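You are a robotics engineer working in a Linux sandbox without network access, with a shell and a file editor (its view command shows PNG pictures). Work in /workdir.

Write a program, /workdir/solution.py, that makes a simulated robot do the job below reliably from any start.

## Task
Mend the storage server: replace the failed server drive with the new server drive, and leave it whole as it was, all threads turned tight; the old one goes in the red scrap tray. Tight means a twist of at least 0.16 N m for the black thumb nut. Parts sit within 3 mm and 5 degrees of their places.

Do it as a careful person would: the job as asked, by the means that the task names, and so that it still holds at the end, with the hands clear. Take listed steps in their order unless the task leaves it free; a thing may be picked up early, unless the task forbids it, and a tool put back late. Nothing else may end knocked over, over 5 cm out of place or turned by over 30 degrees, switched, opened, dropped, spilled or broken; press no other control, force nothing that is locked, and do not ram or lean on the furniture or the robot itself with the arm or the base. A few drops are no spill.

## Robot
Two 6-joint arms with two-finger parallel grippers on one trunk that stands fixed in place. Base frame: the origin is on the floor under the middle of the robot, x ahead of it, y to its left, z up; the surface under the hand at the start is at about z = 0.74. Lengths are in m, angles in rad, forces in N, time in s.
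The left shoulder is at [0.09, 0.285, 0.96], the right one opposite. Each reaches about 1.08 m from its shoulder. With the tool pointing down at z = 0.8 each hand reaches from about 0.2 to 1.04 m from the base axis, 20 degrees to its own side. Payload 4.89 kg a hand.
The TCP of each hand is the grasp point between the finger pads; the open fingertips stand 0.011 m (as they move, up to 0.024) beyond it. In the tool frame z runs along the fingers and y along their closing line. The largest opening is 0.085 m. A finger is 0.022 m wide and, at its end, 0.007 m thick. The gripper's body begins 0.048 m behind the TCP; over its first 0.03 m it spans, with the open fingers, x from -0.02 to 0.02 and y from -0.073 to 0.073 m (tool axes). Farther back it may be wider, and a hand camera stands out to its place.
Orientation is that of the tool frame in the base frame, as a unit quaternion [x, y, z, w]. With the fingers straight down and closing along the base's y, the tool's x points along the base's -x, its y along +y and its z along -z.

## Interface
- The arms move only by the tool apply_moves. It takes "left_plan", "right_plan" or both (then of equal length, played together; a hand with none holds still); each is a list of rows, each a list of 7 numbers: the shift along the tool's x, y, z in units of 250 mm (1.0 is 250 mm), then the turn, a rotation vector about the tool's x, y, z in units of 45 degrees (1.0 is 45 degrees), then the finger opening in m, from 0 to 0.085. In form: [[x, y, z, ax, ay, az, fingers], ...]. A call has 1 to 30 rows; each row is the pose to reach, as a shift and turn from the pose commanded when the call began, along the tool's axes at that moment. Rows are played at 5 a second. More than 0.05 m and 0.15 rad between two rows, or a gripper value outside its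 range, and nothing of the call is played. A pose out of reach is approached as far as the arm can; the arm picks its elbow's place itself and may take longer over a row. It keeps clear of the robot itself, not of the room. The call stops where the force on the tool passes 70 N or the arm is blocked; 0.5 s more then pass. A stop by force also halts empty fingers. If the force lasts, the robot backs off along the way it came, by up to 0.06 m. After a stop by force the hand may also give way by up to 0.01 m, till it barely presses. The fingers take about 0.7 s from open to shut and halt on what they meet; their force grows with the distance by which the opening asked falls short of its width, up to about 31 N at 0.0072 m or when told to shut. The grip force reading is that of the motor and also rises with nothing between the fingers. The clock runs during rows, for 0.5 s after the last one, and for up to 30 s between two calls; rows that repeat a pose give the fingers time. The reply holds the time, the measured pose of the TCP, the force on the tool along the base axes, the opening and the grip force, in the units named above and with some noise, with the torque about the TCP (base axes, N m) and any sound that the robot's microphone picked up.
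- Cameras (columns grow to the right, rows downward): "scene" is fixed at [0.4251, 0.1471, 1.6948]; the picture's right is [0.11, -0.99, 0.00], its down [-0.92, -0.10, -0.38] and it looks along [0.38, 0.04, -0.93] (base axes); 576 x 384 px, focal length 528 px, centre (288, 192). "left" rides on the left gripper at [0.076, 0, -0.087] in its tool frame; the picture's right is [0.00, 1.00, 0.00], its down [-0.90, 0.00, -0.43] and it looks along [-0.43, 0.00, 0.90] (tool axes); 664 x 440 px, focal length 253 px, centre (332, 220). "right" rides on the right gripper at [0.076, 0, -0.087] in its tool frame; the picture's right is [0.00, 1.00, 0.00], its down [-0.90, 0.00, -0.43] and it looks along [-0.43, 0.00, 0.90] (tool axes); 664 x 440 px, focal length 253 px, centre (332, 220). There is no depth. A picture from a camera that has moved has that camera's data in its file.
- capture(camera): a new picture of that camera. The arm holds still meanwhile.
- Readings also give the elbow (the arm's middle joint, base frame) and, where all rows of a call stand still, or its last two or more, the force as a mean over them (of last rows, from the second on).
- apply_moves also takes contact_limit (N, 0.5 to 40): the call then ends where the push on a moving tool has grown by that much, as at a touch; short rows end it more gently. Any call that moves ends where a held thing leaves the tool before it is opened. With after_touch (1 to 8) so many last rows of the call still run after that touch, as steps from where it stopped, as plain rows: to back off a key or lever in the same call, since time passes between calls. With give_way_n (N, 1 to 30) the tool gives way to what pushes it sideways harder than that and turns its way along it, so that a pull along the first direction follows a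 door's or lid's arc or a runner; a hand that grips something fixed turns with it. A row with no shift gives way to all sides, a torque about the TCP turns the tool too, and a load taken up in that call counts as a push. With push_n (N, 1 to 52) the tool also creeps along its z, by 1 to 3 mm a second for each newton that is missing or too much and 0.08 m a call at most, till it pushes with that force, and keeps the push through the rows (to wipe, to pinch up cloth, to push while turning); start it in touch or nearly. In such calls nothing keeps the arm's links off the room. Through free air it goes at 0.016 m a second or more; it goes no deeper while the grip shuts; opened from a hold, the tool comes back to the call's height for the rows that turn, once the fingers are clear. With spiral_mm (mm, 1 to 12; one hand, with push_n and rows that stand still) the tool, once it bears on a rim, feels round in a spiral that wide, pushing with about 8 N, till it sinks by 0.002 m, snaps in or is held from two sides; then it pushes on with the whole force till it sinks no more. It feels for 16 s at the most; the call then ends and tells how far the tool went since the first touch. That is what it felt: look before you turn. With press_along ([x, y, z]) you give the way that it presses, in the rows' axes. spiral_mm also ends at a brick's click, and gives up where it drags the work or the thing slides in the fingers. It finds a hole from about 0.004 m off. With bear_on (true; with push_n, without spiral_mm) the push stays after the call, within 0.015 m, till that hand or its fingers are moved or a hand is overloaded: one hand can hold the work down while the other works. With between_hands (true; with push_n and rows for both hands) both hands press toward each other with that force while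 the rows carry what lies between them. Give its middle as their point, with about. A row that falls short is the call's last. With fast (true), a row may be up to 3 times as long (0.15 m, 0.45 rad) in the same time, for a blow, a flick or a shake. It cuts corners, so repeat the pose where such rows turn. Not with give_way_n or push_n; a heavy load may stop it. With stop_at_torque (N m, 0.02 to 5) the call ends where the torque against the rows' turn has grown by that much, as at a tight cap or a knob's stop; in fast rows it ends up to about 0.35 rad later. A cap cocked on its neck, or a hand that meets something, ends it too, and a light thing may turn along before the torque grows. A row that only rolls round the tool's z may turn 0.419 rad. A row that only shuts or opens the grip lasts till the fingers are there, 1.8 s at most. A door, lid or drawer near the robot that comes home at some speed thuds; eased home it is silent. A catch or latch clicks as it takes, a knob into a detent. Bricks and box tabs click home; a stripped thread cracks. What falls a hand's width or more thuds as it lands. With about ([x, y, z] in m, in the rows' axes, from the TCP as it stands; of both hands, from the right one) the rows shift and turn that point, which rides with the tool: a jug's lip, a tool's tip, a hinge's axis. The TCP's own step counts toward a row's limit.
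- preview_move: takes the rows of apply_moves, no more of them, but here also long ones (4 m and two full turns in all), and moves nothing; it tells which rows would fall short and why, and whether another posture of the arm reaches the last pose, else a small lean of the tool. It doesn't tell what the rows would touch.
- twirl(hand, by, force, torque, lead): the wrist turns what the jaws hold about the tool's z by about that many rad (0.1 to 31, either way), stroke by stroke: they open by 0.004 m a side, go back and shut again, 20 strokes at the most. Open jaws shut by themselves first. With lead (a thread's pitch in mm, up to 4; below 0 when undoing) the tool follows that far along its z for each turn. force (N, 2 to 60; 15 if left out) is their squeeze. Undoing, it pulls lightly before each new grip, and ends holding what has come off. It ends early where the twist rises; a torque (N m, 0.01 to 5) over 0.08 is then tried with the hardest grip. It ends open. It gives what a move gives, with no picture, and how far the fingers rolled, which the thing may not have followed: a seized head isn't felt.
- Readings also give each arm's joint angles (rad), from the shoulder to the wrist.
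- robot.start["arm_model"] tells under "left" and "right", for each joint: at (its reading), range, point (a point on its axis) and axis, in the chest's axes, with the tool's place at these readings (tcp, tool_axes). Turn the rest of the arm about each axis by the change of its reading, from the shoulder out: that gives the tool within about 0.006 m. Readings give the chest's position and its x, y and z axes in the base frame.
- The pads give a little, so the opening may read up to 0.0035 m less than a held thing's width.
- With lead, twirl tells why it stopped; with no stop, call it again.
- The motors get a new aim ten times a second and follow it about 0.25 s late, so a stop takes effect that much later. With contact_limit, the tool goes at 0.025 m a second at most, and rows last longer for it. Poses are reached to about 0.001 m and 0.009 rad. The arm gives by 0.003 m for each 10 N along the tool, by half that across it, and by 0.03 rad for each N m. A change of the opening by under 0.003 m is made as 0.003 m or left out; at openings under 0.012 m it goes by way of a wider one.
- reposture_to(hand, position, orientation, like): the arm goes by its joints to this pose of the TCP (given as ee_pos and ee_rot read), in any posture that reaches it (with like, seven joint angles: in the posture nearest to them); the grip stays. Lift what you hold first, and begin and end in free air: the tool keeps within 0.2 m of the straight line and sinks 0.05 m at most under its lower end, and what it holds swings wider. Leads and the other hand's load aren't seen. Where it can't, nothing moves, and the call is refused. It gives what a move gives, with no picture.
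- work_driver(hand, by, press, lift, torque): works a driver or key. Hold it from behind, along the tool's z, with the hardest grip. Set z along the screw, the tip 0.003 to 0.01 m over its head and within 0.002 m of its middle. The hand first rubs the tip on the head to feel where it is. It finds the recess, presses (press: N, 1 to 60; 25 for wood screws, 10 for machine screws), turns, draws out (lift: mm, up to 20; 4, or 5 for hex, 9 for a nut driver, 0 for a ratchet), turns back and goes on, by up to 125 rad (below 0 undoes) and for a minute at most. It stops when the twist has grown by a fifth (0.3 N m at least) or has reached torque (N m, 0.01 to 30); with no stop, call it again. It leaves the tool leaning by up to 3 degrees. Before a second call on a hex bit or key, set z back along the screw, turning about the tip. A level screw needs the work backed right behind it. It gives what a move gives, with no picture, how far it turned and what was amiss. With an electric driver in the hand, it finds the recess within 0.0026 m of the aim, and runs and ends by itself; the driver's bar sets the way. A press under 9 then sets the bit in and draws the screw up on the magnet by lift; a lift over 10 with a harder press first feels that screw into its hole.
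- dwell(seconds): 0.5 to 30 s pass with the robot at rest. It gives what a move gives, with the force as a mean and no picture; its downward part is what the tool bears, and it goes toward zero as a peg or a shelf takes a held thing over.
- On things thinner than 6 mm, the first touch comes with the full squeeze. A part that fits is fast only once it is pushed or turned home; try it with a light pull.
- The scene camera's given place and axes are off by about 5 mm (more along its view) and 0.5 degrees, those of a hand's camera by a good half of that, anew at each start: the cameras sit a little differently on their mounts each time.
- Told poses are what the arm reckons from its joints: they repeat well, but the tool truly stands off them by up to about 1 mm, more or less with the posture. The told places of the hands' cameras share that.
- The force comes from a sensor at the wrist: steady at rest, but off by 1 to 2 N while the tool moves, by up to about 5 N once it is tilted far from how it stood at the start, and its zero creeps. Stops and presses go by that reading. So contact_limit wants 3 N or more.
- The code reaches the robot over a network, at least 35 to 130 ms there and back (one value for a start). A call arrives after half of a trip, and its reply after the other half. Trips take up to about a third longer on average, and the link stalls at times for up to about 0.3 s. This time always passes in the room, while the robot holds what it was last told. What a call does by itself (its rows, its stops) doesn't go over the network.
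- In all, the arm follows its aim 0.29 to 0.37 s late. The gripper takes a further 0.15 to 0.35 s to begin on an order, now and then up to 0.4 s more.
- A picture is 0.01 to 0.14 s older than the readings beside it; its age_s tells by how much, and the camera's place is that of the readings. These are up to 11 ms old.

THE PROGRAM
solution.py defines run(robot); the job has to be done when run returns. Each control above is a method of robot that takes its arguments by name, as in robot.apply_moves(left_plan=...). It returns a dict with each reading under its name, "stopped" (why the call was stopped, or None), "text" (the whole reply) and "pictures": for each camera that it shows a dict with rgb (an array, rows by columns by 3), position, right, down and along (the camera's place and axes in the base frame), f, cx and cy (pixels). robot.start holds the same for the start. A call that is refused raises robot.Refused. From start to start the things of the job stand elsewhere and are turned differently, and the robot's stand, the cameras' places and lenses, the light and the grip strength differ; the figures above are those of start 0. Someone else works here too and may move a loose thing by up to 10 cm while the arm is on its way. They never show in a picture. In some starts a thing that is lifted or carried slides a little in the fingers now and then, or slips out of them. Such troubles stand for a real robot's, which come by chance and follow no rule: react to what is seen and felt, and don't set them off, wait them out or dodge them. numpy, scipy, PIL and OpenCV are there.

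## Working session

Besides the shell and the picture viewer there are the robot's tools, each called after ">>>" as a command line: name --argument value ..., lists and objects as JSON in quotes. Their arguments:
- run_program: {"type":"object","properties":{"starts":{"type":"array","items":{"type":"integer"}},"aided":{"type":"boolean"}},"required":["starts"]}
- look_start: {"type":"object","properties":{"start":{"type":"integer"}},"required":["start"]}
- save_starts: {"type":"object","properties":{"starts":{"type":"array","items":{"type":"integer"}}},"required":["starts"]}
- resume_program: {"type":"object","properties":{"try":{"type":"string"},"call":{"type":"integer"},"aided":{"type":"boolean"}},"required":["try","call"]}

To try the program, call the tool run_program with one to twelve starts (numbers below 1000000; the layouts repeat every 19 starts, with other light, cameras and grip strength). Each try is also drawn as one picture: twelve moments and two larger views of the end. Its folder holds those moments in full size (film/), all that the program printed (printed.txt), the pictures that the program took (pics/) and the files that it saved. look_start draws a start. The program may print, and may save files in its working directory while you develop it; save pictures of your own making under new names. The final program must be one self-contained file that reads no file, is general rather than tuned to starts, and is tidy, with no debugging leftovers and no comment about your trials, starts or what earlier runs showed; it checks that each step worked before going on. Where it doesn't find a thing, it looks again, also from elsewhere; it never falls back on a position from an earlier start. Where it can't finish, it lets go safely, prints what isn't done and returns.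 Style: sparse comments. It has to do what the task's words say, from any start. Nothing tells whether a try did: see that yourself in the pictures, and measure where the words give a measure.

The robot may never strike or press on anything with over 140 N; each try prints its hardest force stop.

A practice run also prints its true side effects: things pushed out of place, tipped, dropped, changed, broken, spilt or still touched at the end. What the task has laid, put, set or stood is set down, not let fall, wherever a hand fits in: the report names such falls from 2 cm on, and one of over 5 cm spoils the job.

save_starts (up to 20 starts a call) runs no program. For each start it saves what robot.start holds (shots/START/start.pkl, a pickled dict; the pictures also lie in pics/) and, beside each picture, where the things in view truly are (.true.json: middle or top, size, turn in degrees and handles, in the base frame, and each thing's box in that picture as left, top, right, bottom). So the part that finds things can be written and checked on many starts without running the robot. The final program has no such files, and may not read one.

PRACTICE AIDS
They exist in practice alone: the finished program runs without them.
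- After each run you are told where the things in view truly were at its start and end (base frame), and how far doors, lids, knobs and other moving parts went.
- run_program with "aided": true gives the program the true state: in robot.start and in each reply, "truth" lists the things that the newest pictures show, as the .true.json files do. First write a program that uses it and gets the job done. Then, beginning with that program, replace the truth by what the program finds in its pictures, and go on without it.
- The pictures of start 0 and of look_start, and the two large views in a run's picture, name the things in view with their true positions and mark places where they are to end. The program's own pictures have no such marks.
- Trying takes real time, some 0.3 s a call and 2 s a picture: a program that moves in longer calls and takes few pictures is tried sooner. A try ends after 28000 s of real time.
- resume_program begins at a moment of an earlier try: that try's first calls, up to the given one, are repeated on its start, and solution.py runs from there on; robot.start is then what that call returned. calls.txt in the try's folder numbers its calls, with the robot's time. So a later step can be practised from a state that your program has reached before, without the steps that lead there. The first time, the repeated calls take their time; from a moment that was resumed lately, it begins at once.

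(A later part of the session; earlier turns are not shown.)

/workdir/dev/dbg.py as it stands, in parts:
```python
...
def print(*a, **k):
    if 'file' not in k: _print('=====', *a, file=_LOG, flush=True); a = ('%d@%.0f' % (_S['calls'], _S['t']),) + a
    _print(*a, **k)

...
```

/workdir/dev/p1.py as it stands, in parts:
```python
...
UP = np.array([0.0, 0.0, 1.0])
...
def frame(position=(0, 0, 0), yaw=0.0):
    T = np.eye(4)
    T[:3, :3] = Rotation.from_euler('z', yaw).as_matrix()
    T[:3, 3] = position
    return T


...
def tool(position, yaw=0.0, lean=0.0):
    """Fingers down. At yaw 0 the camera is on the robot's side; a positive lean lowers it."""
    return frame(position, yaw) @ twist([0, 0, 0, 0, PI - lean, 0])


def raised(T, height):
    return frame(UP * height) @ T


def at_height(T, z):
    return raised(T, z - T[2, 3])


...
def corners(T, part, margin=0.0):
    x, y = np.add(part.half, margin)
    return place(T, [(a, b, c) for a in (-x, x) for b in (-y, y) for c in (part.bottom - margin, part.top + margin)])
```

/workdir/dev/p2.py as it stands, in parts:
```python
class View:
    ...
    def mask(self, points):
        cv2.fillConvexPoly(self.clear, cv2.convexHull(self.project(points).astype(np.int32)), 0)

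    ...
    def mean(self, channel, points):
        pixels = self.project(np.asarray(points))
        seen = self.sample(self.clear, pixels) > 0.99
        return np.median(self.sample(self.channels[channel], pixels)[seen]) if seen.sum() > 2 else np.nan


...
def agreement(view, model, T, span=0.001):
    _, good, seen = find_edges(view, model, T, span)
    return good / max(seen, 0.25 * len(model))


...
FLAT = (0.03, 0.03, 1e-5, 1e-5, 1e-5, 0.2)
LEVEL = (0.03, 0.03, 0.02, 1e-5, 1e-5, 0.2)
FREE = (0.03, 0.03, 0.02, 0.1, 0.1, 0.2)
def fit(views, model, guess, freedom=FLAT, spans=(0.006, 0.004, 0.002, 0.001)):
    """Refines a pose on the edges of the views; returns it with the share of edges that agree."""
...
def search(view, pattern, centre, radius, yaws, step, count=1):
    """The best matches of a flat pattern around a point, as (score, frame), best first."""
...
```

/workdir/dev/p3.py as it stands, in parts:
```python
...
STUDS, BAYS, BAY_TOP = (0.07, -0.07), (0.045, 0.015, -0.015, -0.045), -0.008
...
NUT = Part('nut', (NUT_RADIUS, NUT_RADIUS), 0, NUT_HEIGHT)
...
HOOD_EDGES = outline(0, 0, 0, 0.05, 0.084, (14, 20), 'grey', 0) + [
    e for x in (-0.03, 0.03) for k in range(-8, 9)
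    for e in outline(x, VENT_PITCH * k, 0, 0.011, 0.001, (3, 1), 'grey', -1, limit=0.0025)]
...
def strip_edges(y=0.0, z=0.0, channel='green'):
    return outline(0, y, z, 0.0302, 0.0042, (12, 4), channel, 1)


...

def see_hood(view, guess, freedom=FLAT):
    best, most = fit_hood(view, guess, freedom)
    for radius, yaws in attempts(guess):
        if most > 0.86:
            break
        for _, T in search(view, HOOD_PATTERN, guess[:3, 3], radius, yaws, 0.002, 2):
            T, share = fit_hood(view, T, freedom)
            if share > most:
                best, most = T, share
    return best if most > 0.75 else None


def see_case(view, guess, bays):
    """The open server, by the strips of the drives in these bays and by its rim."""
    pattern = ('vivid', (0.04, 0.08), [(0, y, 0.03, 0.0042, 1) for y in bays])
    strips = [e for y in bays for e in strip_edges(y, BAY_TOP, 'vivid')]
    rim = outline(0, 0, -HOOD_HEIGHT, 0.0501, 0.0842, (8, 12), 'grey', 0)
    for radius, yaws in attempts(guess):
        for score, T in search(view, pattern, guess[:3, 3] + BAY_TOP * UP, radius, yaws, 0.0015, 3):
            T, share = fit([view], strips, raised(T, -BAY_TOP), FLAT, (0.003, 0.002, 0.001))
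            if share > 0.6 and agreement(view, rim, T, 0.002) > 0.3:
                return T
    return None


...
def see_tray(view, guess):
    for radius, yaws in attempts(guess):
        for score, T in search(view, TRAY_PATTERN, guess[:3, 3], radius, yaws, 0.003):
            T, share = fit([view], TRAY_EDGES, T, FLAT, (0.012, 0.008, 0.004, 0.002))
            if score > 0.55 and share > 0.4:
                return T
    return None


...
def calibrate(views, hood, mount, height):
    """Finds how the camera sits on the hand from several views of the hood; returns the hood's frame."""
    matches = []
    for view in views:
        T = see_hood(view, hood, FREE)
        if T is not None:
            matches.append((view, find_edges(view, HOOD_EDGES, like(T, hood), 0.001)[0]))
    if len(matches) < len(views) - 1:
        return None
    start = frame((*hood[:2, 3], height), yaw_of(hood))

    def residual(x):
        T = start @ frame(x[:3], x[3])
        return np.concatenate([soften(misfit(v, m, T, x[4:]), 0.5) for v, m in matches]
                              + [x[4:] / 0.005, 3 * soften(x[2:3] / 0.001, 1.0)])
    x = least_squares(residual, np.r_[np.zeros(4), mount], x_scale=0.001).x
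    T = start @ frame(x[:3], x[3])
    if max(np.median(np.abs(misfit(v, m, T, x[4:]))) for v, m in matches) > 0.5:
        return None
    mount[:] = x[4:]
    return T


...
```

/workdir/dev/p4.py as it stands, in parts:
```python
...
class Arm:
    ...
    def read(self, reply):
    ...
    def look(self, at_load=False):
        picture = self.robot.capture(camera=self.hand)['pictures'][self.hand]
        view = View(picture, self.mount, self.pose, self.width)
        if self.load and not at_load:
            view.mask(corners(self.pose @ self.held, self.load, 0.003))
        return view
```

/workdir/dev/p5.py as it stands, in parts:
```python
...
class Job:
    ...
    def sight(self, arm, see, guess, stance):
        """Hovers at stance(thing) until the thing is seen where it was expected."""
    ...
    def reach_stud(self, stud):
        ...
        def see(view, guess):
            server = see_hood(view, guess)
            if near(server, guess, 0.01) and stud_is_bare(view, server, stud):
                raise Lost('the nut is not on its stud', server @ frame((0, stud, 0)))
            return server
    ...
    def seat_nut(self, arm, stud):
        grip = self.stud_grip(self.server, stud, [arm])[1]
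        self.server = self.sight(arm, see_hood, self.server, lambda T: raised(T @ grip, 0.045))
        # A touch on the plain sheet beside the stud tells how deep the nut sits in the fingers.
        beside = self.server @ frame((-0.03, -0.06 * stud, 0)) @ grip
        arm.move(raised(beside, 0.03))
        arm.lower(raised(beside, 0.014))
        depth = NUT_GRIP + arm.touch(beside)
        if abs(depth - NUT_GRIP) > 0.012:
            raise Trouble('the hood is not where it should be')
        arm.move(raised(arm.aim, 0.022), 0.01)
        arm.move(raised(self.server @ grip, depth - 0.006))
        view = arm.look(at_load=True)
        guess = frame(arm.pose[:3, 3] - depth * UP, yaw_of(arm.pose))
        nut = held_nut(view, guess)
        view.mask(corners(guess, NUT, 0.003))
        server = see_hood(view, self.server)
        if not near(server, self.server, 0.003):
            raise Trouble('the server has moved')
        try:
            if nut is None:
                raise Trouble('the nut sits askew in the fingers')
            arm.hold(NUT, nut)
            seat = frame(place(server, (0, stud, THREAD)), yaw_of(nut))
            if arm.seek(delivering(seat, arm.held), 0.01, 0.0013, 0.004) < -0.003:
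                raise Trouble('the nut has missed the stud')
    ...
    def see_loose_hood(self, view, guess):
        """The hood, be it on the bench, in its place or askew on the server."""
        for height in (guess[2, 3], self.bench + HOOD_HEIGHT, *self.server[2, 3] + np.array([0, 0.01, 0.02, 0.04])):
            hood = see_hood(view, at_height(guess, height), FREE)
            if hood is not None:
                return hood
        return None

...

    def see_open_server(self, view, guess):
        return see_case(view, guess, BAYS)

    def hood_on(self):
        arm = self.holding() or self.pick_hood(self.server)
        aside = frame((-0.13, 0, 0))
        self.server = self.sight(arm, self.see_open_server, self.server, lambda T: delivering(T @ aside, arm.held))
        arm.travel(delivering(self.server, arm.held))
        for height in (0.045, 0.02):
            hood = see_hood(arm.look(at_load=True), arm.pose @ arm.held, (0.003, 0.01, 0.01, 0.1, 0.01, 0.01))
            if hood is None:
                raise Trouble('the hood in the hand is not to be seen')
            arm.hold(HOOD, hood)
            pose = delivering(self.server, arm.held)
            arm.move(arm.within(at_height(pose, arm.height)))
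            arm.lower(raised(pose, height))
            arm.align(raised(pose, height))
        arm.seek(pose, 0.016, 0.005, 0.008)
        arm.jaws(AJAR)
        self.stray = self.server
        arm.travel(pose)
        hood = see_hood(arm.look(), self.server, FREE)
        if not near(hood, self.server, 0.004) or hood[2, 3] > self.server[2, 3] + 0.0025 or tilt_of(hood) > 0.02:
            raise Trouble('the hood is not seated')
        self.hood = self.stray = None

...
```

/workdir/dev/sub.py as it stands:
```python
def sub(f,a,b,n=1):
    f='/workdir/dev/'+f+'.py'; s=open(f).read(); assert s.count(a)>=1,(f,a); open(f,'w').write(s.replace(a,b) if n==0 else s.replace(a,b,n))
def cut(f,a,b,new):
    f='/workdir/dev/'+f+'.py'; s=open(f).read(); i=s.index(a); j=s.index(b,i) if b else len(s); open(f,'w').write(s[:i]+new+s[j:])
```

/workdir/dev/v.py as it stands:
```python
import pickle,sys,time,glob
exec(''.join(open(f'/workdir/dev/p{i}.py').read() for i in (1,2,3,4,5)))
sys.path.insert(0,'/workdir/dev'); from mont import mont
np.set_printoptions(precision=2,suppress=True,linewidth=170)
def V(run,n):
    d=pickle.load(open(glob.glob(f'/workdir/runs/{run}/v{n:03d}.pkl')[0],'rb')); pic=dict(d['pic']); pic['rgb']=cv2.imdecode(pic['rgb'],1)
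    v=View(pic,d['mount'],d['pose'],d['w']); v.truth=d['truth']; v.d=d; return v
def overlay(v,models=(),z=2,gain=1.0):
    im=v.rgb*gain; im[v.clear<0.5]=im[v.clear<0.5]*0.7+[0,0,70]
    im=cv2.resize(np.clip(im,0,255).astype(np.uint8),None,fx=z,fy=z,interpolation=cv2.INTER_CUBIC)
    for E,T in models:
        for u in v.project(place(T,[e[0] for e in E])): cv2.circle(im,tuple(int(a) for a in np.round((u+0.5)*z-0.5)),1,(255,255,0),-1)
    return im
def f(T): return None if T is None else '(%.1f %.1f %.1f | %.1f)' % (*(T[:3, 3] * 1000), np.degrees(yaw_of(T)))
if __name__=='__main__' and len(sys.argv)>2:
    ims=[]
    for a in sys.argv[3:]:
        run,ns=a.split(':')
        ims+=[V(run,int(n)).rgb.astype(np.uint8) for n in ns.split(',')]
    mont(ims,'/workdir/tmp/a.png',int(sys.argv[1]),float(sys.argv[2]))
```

```bash
cd /workdir; for r in runs/019_start* runs/018_start*; do echo == $r; grep -h "touch<seek\|held_\|heard: [^sp]" $r/log.txt | sed 's/ ln -\?0 / /; s/move<touch<seek//; s/  */ /g; s/ w [0-9.]* g [0-9]*//' | cut -c1-130; done
```

```text
== runs/019_start19
 124 680 held_drive shift [-0.3 0.1 0.5] rot [ 0.1 -0.3 -0. ]
 133 696 l (826.8 100.6 891.6 | -4.7) ln 11 F [ 1.7 0.6 -0.6] HELD drive [11. 0. 51.] tilt 0
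 134 698 l (826.9 101.1 882.0 | -4.6) ln 11 F [ 0.7 0.5 -0.2] HELD drive [10. 0. 51.] tilt 0
 166 755 l (828.4 117.3 885.5 | 85.1) F [ 0.1 0.8 -0.3] HELD hood [ 0. -1. 42.] tilt 0 touch
 188 792 held_nut shift [0.2 0. 0. ] rot [-0. -0. 0.]
 190 796 l (833.7 185.9 890.4 | 0.5) F [0.6 0.2 0.9] HELD b nut [-0. 0. 18.] tilt 0 touch
 216 1017 held_nut shift [0.5 0. 0. ] rot [-0. -0. 0.]
 218 1020 l (822.3 48.4 896.4 | 0.0) F [1.3 0.4 1.2] HELD b nut [-1. 1. 19.] tilt 0 touch
 221 1025 l (823.5 47.8 896.2 | 0.0) F [1.4 0.7 1.3] HELD b nut [-0. 0. 19.] tilt 0 touch
 224 1029 l (822.8 49.5 896.3 | 0.0) F [0.8 0.3 1.3] HELD b nut [-0. 0. 19.] tilt 0 touch
 227 1034 l (821.9 49.2 896.4 | 0.0) F [0.8 0.1 1.6] HELD b nut [-0. -0. 19.] tilt 0 touch
 232 1041 l (821.0 47.5 894.8 | -0.0) F [ 1.1 -1.1 0.7] HELD b nut [-1. 1. 20.] tilt 0 touch
 237 1048 l (821.3 46.6 891.1 | -0.0) F [ 0.7 -0.2 1.2] HELD b nut [-1. 0. 19.] tilt 0 touch
== runs/019_start22
 125 645 held_drive shift [ 0.2 0.2 -0.1] rot [ 0.2 -0.2 -0. ]
 135 662 l (664.4 -6.9 890.6 | 8.1) ln 11 F [-0.5 0.1 -0.4] HELD drive [10. -0. 51.] tilt 0
 136 664 l (664.2 -7.1 881.4 | 8.1) ln 11 F [0. 0.4 0. ] HELD drive [10. 0. 50.] tilt 0
 167 720 l (662.0 7.5 883.9 | -82.0) F [ 0.1 0.7 -1.6] HELD hood [ 0. 0. 40.] tilt 0 touch
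 189 757 held_nut shift [ 0.2 0. -0. ] rot [-0. 0. 0.]
 191 761 l (651.8 77.5 889.9 | -0.1) F [-0.3 -0.1 0.1] HELD b nut [-0. -1. 18.] tilt 0 touch
 218 983 held_nut shift [-0. 0. 0.] rot [-0. -0. 0.]
 221 988 r (671.6 -61.2 890.2 | 0.3) F [0.5 1. 0.3] HELD b nut [-0. 0. 18.] tilt 0 touch
== runs/019_start23
== runs/019_start24
 126 676 held_drive shift [-0.4 0.1 0.8] rot [ 0.1 -0.1 -0. ]
 135 692 l (794.2 -10.5 889.3 | 16.9) ln 11 F [ 0.9 -0.3 0. ] HELD drive [10. 0. 50.] tilt 0
 136 694 l (794.0 -11.0 880.4 | 17.0) ln 11 F [ 2.3 -0.2 0.8] HELD drive [11. 0. 50.] tilt 0
 170 764 l (789.2 3.0 884.9 | -72.9) F [ 0.8 0.1 -1.4] HELD hood [ 1. 0. 41.] tilt 0 touch
 192 802 held_nut shift [ 0.7 -0. -0. ] rot [0. 0. 0.]
 196 808 l (767.8 70.5 889.0 | 0.2) F [0.3 0.3 0.8] HELD b nut [-0. 1. 17.] tilt 0 touch
 223 1035 held_nut shift [-0.1 -0. -0. ] rot [0. 0. 0.]
 225 1039 r (810.0 -63.3 889.5 | -0.1) F [-0.2 0.6 0.5] HELD b nut [ 1. 0. 18.] tilt 0 touch
== runs/019_start25
 123 670 held_drive shift [0. 0.2 0.5] rot [-0. -0.1 -0. ]
 132 686 l (846.2 102.2 890.4 | -0.7) ln 11 F [ 1.1 -0.8 -0.9] HELD drive [11. -0. 50.] tilt 0
 133 688 l (845.8 102.0 881.3 | -0.7) ln 11 F [ 1.2 0. -1.3] HELD drive [11. -0. 51.] tilt 0
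 164 746 l (846.6 118.6 884.9 | 89.0) F [ 1.1 1. -2. ] HELD hood [ 1. 1. 41.] tilt 0 touch
 186 784 held_nut shift [-0. 0. -0.] rot [-0. 0. -0.]
 188 788 l (847.5 187.3 890.7 | 0.0) F [-0.6 -1.1 0.9] HELD b nut [ 0. -0. 19.] tilt 0 touch
 214 1006 held_nut shift [ 0.5 0. -0. ] rot [-0. -0. 0.]
 218 1013 l (844.4 47.3 891.5 | -0.1) F [-0.1 -2. 0.7] HELD b nut [ 0. -0. 20.] tilt 0 touch
== runs/019_start26
== runs/019_start27
 126 636 held_drive shift [-0.6 0. 0.4] rot [-0.1 -0.4 -0. ]
 135 651 l (831.5 -54.8 892.8 | 4.6) ln 11 F [ 1.3 -0.3 -0.1] HELD drive [12. 1. 51.] tilt 0
 136 653 l (831.6 -55.1 882.1 | 4.6) ln 11 F [ 1.2 -0.6 0. ] HELD drive [12. 0. 52.] tilt 0
 169 714 r (828.5 -40.0 884.8 | -85.1) F [-0.8 0. -1.6] HELD hood [ 0. -0. 41.] tilt 0 touch
 192 756 held_nut shift [-0.1 -0. -0. ] rot [ 0. 0. -0.]
 194 760 l (823.3 29.9 891.4 | 0.1) F [ 0.4 -0.6 0.9] HELD b nut [ 0. 0. 19.] tilt 0 touch
 221 977 held_nut shift [-0.2 0. -0. ] rot [-0. 0. 0.]
 223 981 r (834.6 -109.6 891.5 | 0.3) F [-1.5 0.7 -0.2] HELD b nut [ 1. 1. 19.] tilt 0 touch
== runs/019_start28
 126 663 held_drive shift [-0.7 -0.2 1.7] rot [ 0.1 -0.2 0. ]
 137 682 l (818.0 -51.1 890.4 | 3.8) ln 12 F [-0.9 0. -0.7] HELD drive [10. 1. 50.] tilt 0
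 138 684 l (818.1 -50.9 880.5 | 3.8) ln 12 F [-0.2 0.5 -0.5] HELD drive [10. 1. 50.] tilt 0
 173 754 r (815.8 -35.9 884.6 | -86.3) F [-0.3 -0.2 -1.6] HELD hood [ 1. 0. 41.] tilt 0 touch
 196 798 held_nut shift [0.2 0. 0. ] rot [-0. -0. -0.]
 198 802 l (811.3 33.4 891.1 | -0.3) F [0.3 0. 0.8] HELD b nut [ 0. 1. 19.] tilt 0 touch
 225 1028 held_nut shift [ 0.6 0. -0. ] rot [-0. 0. -0.]
 227 1032 r (820.2 -105.5 895.6 | 0.2) F [-0.4 -3. -1.2] HELD b nut [-1. 1. 23.] tilt 0 touch
== runs/019_start29
 124 668 held_drive shift [-0.8 0.1 0.7] rot [ 0.2 -0.3 -0. ]
 135 687 l (776.2 45.9 890.9 | 2.1) ln 11 F [-0.2 0.7 -0.5] HELD drive [11. 0. 51.] tilt 1
 136 690 l (775.8 46.1 881.3 | 2.0) ln 11 F [ 0.1 0.1 -0.5] HELD drive [11. 0. 51.] tilt 0
 167 747 l (774.8 60.6 884.4 | -88.4) F [ 0.3 0.4 -1.5] HELD hood [ 1. 0. 40.] tilt 0 touch
 189 786 held_nut shift [ 0.4 0. -0. ] rot [-0. 0. -0.]
 191 791 l (772.3 131.1 889.7 | 0.2) F [0.3 0.7 0.1] HELD b nut [ 0. -0. 18.] tilt 0 touch
 218 1014 held_nut shift [-0.7 0. -0. ] rot [-0. 0. 0.]
 220 1019 r (777.0 -7.6 890.2 | 0.1) F [0. 0.2 0.5] HELD b nut [-0. -0. 18.] tilt 0 touch
== runs/019_start30
== runs/019_start31
== runs/019_start32
 122 644 held_drive shift [ 0.7 -0. -0.7] rot [-0. -0.2 0. ]
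 133 662 l (724.5 49.1 894.2 | 0.5) ln 11 F [ 0.4 -1.3 -0.5] HELD drive [11. -0. 52.] tilt 0
 134 664 l (724.1 48.9 883.9 | 0.6) ln 11 F [ 2.3 -0.4 1. ] HELD drive [11. 0. 52.] tilt 0
 167 719 l (724.0 64.4 885.3 | -89.4) F [ 0.6 -0.3 -1.5] HELD hood [ 0. -0. 41.] tilt 0 touch
 189 756 held_nut shift [-0.2 -0. -0. ] rot [0. 0. 0.]
 191 760 l (723.2 134.7 891.5 | -0.3) F [ 0.5 -0.4 1.3] HELD b nut [ 0. 0. 20.] tilt 0 touch
 218 983 held_nut shift [0.8 0. 0. ] rot [-0. -0. -0.]
 222 990 r (724.7 -4.8 891.6 | 0.2) F [-0.1 0.4 0.7] HELD b nut [-0. -0. 20.] tilt 0 touch
== runs/018_start1
 124 676 held_drive shift [ 0.3 0. -0.6] rot [-0.1 -0.2 -0. ]
 133 692 l (821.3 48.9 892.5 | 20.6) ln 11 F [1.3 0.9 0.3] HELD drive [11. 0. 52.] tilt 0
 134 694 l (821.3 49.3 883.4 | 20.7) ln 11 F [-0.4 0.9 0.3] HELD drive [11. 0. 52.] tilt 0
 166 751 l (815.8 62.7 885.1 | -69.8) F [-0.5 0.9 0.5] HELD hood [ 0. 0. 41.] tilt 0 touch
 188 788 held_nut shift [ 0.1 0. -0. ] rot [-0. 0. -0.]
 190 792 l (790.7 128.6 892.2 | -0.1) F [-0.3 0.1 1.3] HELD b nut [-0. 0. 20.] tilt 0 touch
 217 1016 held_nut shift [ 0.3 -0. -0. ] rot [0. 0. 0.]
 219 1020 r (839.6 -1.8 897.6 | 0.3) F [-1. -1.7 1. ] HELD b nut [-0. -1. 26.] tilt 0 touch
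== runs/018_start2
 122 643 held_drive shift [-0.6 0. 1.3] rot [ 0.1 -0.4 -0. ]
 131 658 l (673.0 95.9 904.9 | -23.0) ln 11 F [-0.1 -0.2 -0.4] HELD drive [11. 1. 51.] tilt 1 touch
 136 668 l (673.3 96.0 880.4 | -23.4) ln 11 F [ 0.3 -0.1 -0.1] HELD drive [11. 1. 50.] tilt 1
 174 735 l (678.1 110.6 885.8 | 67.2) F [ 0.2 0. -1. ] HELD hood [-0. 0. 42.] tilt 0 touch
 196 772 held_nut shift [ 0.1 0. -0. ] rot [-0. 0. 0.]
 198 777 l (705.2 174.4 889.9 | 0.5) F [-0.7 0.6 1.2] HELD b nut [ 0. 1. 18.] tilt 0 touch
 224 994 held_nut shift [ 0.3 -0. -0. ] rot [ 0. 0. -0.]
 228 1001 l (650.0 45.7 889.6 | -0.1) F [-0.2 -3.2 2.2] HELD b nut [-0. 0. 18.] tilt 0 touch
```

```bash
cd /workdir; cat > dev/t12.py <<'E'
exec(open('/workdir/dev/v.py').read().split("if __name__")[0])
import re,os
res={}
for run in sorted(glob.glob('/workdir/runs/01[89]_*')):
    L=open(run+'/log.txt').read().split('\n'); run=os.path.basename(run)
    step=0
    for i,l in enumerate(L):
        m=re.match(r'===== step (\d+)',l)
        if m: step=int(m[1])
        m=re.search(r'LOOK v(\d+)',l)
        if not m or step<5: continue
        nxt=[]
        for k in L[i+1:i+5]:
            if 'LOOK' in k or '<' in k: break
            nxt.append(k)
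        m2=re.search(r'(see_hood|see_case) \(([-\d.]+) ([-\d.]+) ([-\d.]+) \| ([-\d.]+)',' '.join(nxt))
        if not m2: continue
        kind=m2[1]
        if kind=='see_hood' and step not in (5,6,13,14): continue
        v=V(run,int(m[1])); G=frame(np.array([float(m2[k]) for k in (2,3,4)])/1000,np.radians(float(m2[5])))
        t=[t for t in v.truth if t['name']==('server hood' if kind=='see_hood' else 'storage server')]
        if not t: continue
        c=np.r_[t[0]['centre'][:2],0.858]
        if v.d['w']<0.03 and kind=='see_hood':
            v.mask(corners(frame(v.tool[:3,3]-0.028*UP),NUT,0.003))
        if kind=='see_case' and v.d['w']<0.015: continue
        bays=BAYS
        model=HOOD_EDGES if kind=='see_hood' else [e for y in bays for e in strip_edges(y, BAY_TOP, 'vivid')]
        out=[]
        for fr in (FLAT,LEVEL,FREE):
            T,sh=fit([v],model,G,fr,(0.002,0.001)); out.append(np.r_[(T[:3,3]-c)*1000,sh])
        res.setdefault((kind,step,v.tool[2,3]<0.92),[]).append(out)
for k,r in sorted(res.items()):
    r=np.array(r); print(k,len(r))
    for j,n in enumerate(('flat','level','free')): print('   ',n,'mean',r[:,j].mean(0),'sd',r[:,j].std(0),'max xy %.2f'%np.hypot(r[:,j,0],r[:,j,1]).max(),'min share %.2f'%r[:,j,3].min())
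E
python3 dev/t12.py
```

```text
('see_case', 8, np.False_) 14
    flat mean [ 0.08 -0.04 -0.16  0.91] sd [0.31 0.35 0.69 0.09] max xy 0.81 min share 0.62
    level mean [-0.23 -0.01  0.54  0.95] sd [0.41 0.35 0.62 0.05] max xy 1.38 min share 0.84
    free mean [-0.21 -0.01  0.45  0.95] sd [0.4  0.36 0.58 0.05] max xy 1.30 min share 0.85
('see_case', 9, np.False_) 41
    flat mean [ 0.19  0.32 -0.5   0.81] sd [0.52 0.48 0.71 0.12] max xy 1.43 min share 0.52
    level mean [ 0.05 -0.06  0.53  0.89] sd [0.43 0.31 0.49 0.11] max xy 1.18 min share 0.73
    free mean [ 0.05 -0.06  0.49  0.89] sd [0.45 0.31 0.51 0.11] max xy 1.21 min share 0.73
('see_case', 9, np.True_) 14
    flat mean [-0.1   0.24 -0.16  0.87] sd [0.41 0.52 0.69 0.13] max xy 1.32 min share 0.59
    level mean [-0.18 -0.03  0.28  0.95] sd [0.42 0.31 0.54 0.04] max xy 1.08 min share 0.86
    free mean [-0.17 -0.03  0.31  0.95] sd [0.44 0.32 0.55 0.03] max xy 1.16 min share 0.89
('see_case', 11, np.False_) 10
    flat mean [ 0.02 -0.05 -0.09  0.92] sd [0.49 0.37 0.7  0.09] max xy 1.16 min share 0.68
    level mean [-0.24 -0.02  0.5   0.95] sd [0.57 0.35 0.68 0.04] max xy 1.21 min share 0.88
    free mean [-0.22 -0.02  0.42  0.96] sd [0.55 0.36 0.64 0.04] max xy 1.09 min share 0.88
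('see_case', 12, np.False_) 10
    flat mean [ 0.08  0.19 -0.09  0.88] sd [0.55 0.61 0.7  0.09] max xy 1.97 min share 0.73
    level mean [-0.48  0.17  0.83  0.9 ] sd [0.74 0.5  0.78 0.07] max xy 1.45 min share 0.76
    free mean [-0.45  0.15  0.71  0.9 ] sd [0.68 0.53 0.66 0.07] max xy 1.33 min share 0.74
('see_hood', 5, np.False_) 14
    flat mean [-0.01 -0.4  -0.16  0.93] sd [0.42 0.51 0.69 0.04] max xy 1.31 min share 0.79
    level mean [-0.08 -0.26  0.15  0.95] sd [0.43 0.35 0.45 0.02] max xy 0.90 min share 0.93
    free mean [-0.08 -0.27  0.14  0.95] sd [0.43 0.35 0.45 0.02] max xy 0.91 min share 0.93
('see_hood', 6, np.False_) 14
    flat mean [-0.13  0.55 -0.16  0.96] sd [0.56 0.56 0.69 0.05] max xy 2.16 min share 0.79
    level mean [-0.21  0.43  0.08  0.97] sd [0.6  0.55 0.65 0.01] max xy 2.11 min share 0.96
    free mean [-0.22  0.42  0.08  0.97] sd [0.6  0.56 0.63 0.01] max xy 2.12 min share 0.96
('see_hood', 13, np.False_) 10
    flat mean [ 0.04 -0.36 -0.09  0.94] sd [0.64 0.8  0.7  0.05] max xy 2.02 min share 0.80
    level mean [-0.05 -0.23  0.19  0.97] sd [0.65 0.55 0.47 0.01] max xy 1.84 min share 0.95
    free mean [-0.07 -0.21  0.26  0.97] sd [0.66 0.54 0.46 0.01] max xy 1.84 min share 0.95
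('see_hood', 13, np.True_) 10
    flat mean [ 0.02 -0.36 -0.09  0.92] sd [0.64 0.84 0.7  0.05] max xy 1.99 min share 0.79
    level mean [-0.04 -0.24  0.13  0.96] sd [0.7  0.62 0.43 0.01] max xy 1.56 min share 0.93
    free mean [-0.07 -0.22  0.19  0.96] sd [0.7  0.63 0.43 0.01] max xy 1.57 min share 0.92
('see_hood', 14, np.False_) 10
    flat mean [ 0.19  0.64 -0.09  0.95] sd [0.53 0.74 0.7  0.02] max xy 1.94 min share 0.89
    level mean [0.08 0.49 0.24 0.96] sd [0.59 0.7  0.74 0.01] max xy 1.82 min share 0.94
    free mean [0.07 0.47 0.28 0.96] sd [0.6  0.71 0.73 0.01] max xy 1.83 min share 0.94
('see_hood', 14, np.True_) 10
    flat mean [ 0.12  0.68 -0.09  0.94] sd [0.49 0.73 0.7  0.03] max xy 1.81 min share 0.85
    level mean [0.03 0.55 0.13 0.95] sd [0.53 0.77 0.77 0.01] max xy 1.88 min share 0.93
    free mean [0.03 0.55 0.14 0.95] sd [0.52 0.77 0.75 0.01] max xy 1.89 min share 0.93
```

```bash
cd /workdir; grep -l "left the tool" runs/*/log.txt; grep -h -B6 -A8 "left the tool" runs/*/log.txt | sed 's/  */ /g' | cut -c1-260 | head -60
```

```text
runs/015_start8/log.txt
 140 685 r move<approach<hood_on (697.3 -40.3 850.0 | -85.5) ln 0 F [-0.3 0.5 0. ] w 40.0 g 0
 141 685 LOOK v033 storage_server(829 -40 804|5) hood(697 -41 774|5) nut(746 99 749|9) nut(757 -171 749|35) failed_drive(883 -222 749|264 tilt 90)
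 141 685 see_hood (697.2 -40.6 787.6 | 4.5) 
 142 687 r move<approach<hood_on (697.3 -40.3 850.0 | -85.5) ln 0 F [-0.1 0.4 0.1] w 40.0 g 0
 143 689 r move<lower<approach (697.3 -40.2 815.0 | -85.5) ln 0 F [-0.7 0.1 0.7] w 40.0 g 0
 144 691 r jaws<grasp<hood_on (697.2 -40.2 815.1 | -85.5) ln 0 F [-0.7 0.1 0.9] w 15.9 g 38
 145 692 r move<rise<travel (697.9 -40.8 914.1 | -85.5) ln -0 F [-1. -0.1 -0.9] w 0.0 g 29 stopped in row 5 (right hand): the held thing left the tool; the commanded pose is now the measured one
===== putting on the hood: it slipped out of the fingers
 146 694 r jaws<back_off<attempt (697.7 -40.6 914.3 | -85.5) ln -0 F [-1. -0.1 -1. ] w 14.9 g 0
 147 696 r move<rise<back_off (697.4 -40.8 929.9 | -85.5) ln -0 F [-0.7 0.5 0. ] w 14.9 g 0
 148 697 r move<travel<sight (697.4 -40.8 929.8 | -85.5) ln -0 F [-0.6 0.4 0. ] w 40.0 g 0
 149 697 LOOK v034 storage_server(829 -40 804|5) hood(708 -38 774|13) nut(746 99 749|9) nut(757 -171 749|35) failed_drive(883 -222 749|264 tilt 90)
 149 697 see_hood (707.0 -38.1 787.6 | 13.4) 
 150 699 r move<travel<sight (707.6 -37.8 930.0 | -76.4) ln -0 F [-0.5 0.7 -0.6] w 40.0 g 0
 151 699 LOOK v035 storage_server(829 -40 804|5) hood(708 -38 774|13) nut(746 99 749|9) nut(757 -171 749|35) failed_drive(883 -222 749|264 tilt 90)
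```

```bash
cd /workdir; cat > dev/t13.py <<'E'
# slides: changes of the held offset between consecutive calls
import re,glob,numpy as np
for run in sorted(glob.glob('/workdir/runs/01[789]_*')):
    prev=None; out=[]
    for l in open(run+'/log.txt'):
        m=re.search(r'^\s*(\d+)\s+\d+ [lr] (\S+) \(([-\d.]+) ([-\d.]+) ([-\d.]+).*HELD\s+(.*?) \[\s*([-\d.]+)\s+([-\d.]+)\s+([-\d.]+)\s*\] tilt (\S+)',l)
        if m:
            cur=(m[6],np.array([float(m[k]) for k in (7,8,9)]),float(m[5]))
            if prev and prev[0]==cur[0] and np.linalg.norm(cur[1]-prev[1])>2.9 and 'lay_drive<drive_out'!=m[2]: out.append('%s %s %s z %.0f->%.0f d=%s t%s'%(m[1],m[2][:24],cur[0],prev[2],cur[2],cur[1]-prev[1],m[10]))
            prev=cur
        elif re.search(r' g 0',l): prev=None
    print(run[-11:],*out,sep='\n     ')
E
python3 dev/t13.py
```

```text
/017_start1
     44 move<lower<set_down b nut z 930->845 d=[-1. -0. -3.] t1
     96 move<pull_drive<drive_ou drive z 847->859 d=[ 0. -0.  7.] t0
     105 drive_out<attempt<run drive z 842->770 d=[-36.   1. -19.] t84
017_start10
     76 move<rise<travel hood z 905->968 d=[0. 0. 3.] t0
     103 drive_out<attempt<run drive z 830->769 d=[-28.   0. -15.] t83
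017_start11
     75 move<rise<travel hood z 905->968 d=[0. 0. 3.] t0
     102 drive_out<attempt<run drive z 831->770 d=[-26.   0. -16.] t82
     117 move<travel<sight drive z 968->967 d=[1. 0. 6.] t1
017_start13
     102 drive_out<attempt<run drive z 830->769 d=[-27.   0. -16.] t83
     117 move<travel<sight drive z 968->968 d=[1. 1. 5.] t1
017_start14
     97 move<travel<sight drive z 968->968 d=[3. 0. 5.] t4
     103 drive_out<attempt<run drive z 837->769 d=[-34.   0. -17.] t83
017_start15
     99 move<travel<drive_out drive z 967->969 d=[-4. -1. 10.] t22
     104 drive_out<attempt<run drive z 843->770 d=[ 39.   1. -18.] t83
017_start16
     101 drive_out<attempt<run drive z 830->768 d=[ 27.   0. -15.] t82
017_start17
     103 drive_out<attempt<run drive z 831->770 d=[-26.   0. -16.] t82
/017_start2
     101 drive_out<attempt<run drive z 831->770 d=[ 27.  -1. -15.] t82
/017_start5
     109 drive_out<attempt<run drive z 830->769 d=[-27.   0. -16.] t83
/018_start1
     108 lay_drive<drive_out<atte drive z 831->772 d=[-26.   0. -15.] t82
     209 move<rise<travel b nut z 770->930 d=[ 0. -1.  5.] t1
/018_start2
     105 lay_drive<drive_out<atte drive z 829->768 d=[ 27.   0. -16.] t83
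019_start19
     107 lay_drive<drive_out<atte drive z 829->769 d=[ 26.   0. -15.] t83
019_start22
     107 lay_drive<drive_out<atte drive z 830->769 d=[-26.   0. -14.] t82
019_start23
     105 lay_drive<drive_out<atte drive z 831->770 d=[-26.   0. -15.] t83
019_start24
     109 lay_drive<drive_out<atte drive z 830->768 d=[-26.  -1. -16.] t83
019_start25
     106 lay_drive<drive_out<atte drive z 830->769 d=[ 26.   1. -15.] t82
019_start26
     184 lay_drive<drive_out<atte drive z 829->768 d=[-25.  -0. -15.] t84
019_start27
     63 move<travel<set_down b nut z 930->930 d=[ 1.  0. -3.] t1
     83 move<travel<set_down hood z 961->960 d=[0. 0. 7.] t0
     101 move<pull_drive<drive_ou drive z 858->923 d=[ 0. -0.  3.] t0
     109 lay_drive<drive_out<atte drive z 833->770 d=[-28.  -0. -17.] t82
019_start28
     82 move<rise<travel hood z 904->962 d=[0. 1. 7.] t0
     109 lay_drive<drive_out<atte drive z 830->769 d=[-26.   0. -15.] t82
     217 move<rise<travel b nut z 767->930 d=[0. 0. 5.] t2
019_start29
     107 lay_drive<drive_out<atte drive z 830->769 d=[-25.  -1. -14.] t82
019_start30
     104 lay_drive<drive_out<atte drive z 830->769 d=[-26.  -0. -15.] t83
019_start31
     106 lay_drive<drive_out<atte drive z 830->768 d=[-27.   1. -16.] t83
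019_start32
     106 lay_drive<drive_out<atte drive z 830->770 d=[-26.  -1. -15.] t83
```

```bash
cd /workdir/dev; mkdir -p old/c4 && cp p?.py old/c4/; cat > /tmp/e.py <<'E'
from sub import *
sub('p2',"LEVEL = (0.03, 0.03, 0.02, 1e-5, 1e-5, 0.2)","LEVEL = (0.03, 0.03, 0.002, 1e-5, 1e-5, 0.2)")
sub('p3',"def see_hood(view, guess, freedom=FLAT):","def see_hood(view, guess, freedom=FREE):")
sub('p3','''def see_case(view, guess, bays):''','''def see_server(view, guess):
    """The closed server, whose height is known."""
    hood = see_hood(view, guess, LEVEL)
    return None if hood is None else at_height(hood, guess[2, 3])


def see_case(view, guess, bays=BAYS):''')
sub('p3','''raised(T, -BAY_TOP), FLAT, (0.003, 0.002, 0.001))
            if share > 0.6 and agreement(view, rim, T, 0.002) > 0.3:
                return T''','''raised(T, -BAY_TOP), LEVEL, (0.003, 0.002, 0.001))
            if share > 0.55 and agreement(view, rim, T, 0.002) > 0.3 and abs(T[2, 3] - guess[2, 3]) < 0.005:
                return at_height(T, guess[2, 3])''')
sub('p3',"if score > 0.55 and share > 0.4:","if score + share > 1.05 and share > 0.4:")
sub('p3',"T = see_hood(view, hood, FREE)","T = see_hood(view, hood)")
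sub('p5',"server = see_hood(view, guess)\n","server = see_server(view, guess)\n")
sub('p5',"self.sight(arm, see_hood, self.server","self.sight(arm, see_server, self.server")
sub('p5',"server = see_hood(view, self.server)\n","server = see_server(view, self.server)\n")
sub('p5',"see_hood(view, at_height(guess, height), FREE)","see_hood(view, at_height(guess, height))")
sub('p5',"see_hood(arm.look(), self.server, FREE)","see_hood(arm.look(), self.server)")
sub('p5','''    def see_open_server(self, view, guess):
        return see_case(view, guess, BAYS)

''','')
sub('p5',"self.see_open_server","see_case",0)
E
PYTHONPATH=. python3 /tmp/e.py; grep -n "see_hood\|see_server\|see_case" p5.py
cd ..; grep -h "tilt 4[0-9]" runs/015*/log.txt | head -3 | cut -c1-250; grep -l "nut([^)]*tilt 4" runs/015*/log.txt
```

```text
186:            server = see_server(view, guess)
248:        self.server = self.sight(arm, see_server, self.server, lambda T: raised(T @ grip, 0.045))
262:        server = see_server(view, self.server)
308:            hood = see_hood(view, at_height(guess, height))
337:        self.server = self.sight(arm, see_case, self.server, lambda T: delivering(T @ aside, arm.held))
340:            hood = see_hood(arm.look(at_load=True), arm.pose @ arm.held, (0.003, 0.01, 0.01, 0.1, 0.01, 0.01))
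352:        hood = see_hood(arm.look(), self.server)
363:        self.server = self.sight(arm, lambda view, T: see_case(view, T, bays), self.server, lambda T: T @ grip)
396:        arm, self.server = self.approach(see_case, self.server, plan, WIDE)
470:            return see_case(view, guess, self.other_bays())
  48  282    LOOK v016 storage_server(690 53 804|58) hood(690 53 844|58) drive(613 225 794|-2) nut(568 101 751|60 tilt 42) nut(749 16 867|58) leaflet(980 45 873|-1)
  64  508    LOOK v017 storage_server(690 53 804|58) hood(690 53 844|58) drive(613 225 794|-2) nut(568 101 751|60 tilt 42) nut(500 73 749|46)
  65  508    LOOK v018 storage_server(690 53 804|58) hood(690 53 844|58) drive(613 225 794|-2) nut(568 101 751|60 tilt 42) nut(500 73 749|46)
runs/015_start18/log.txt
```

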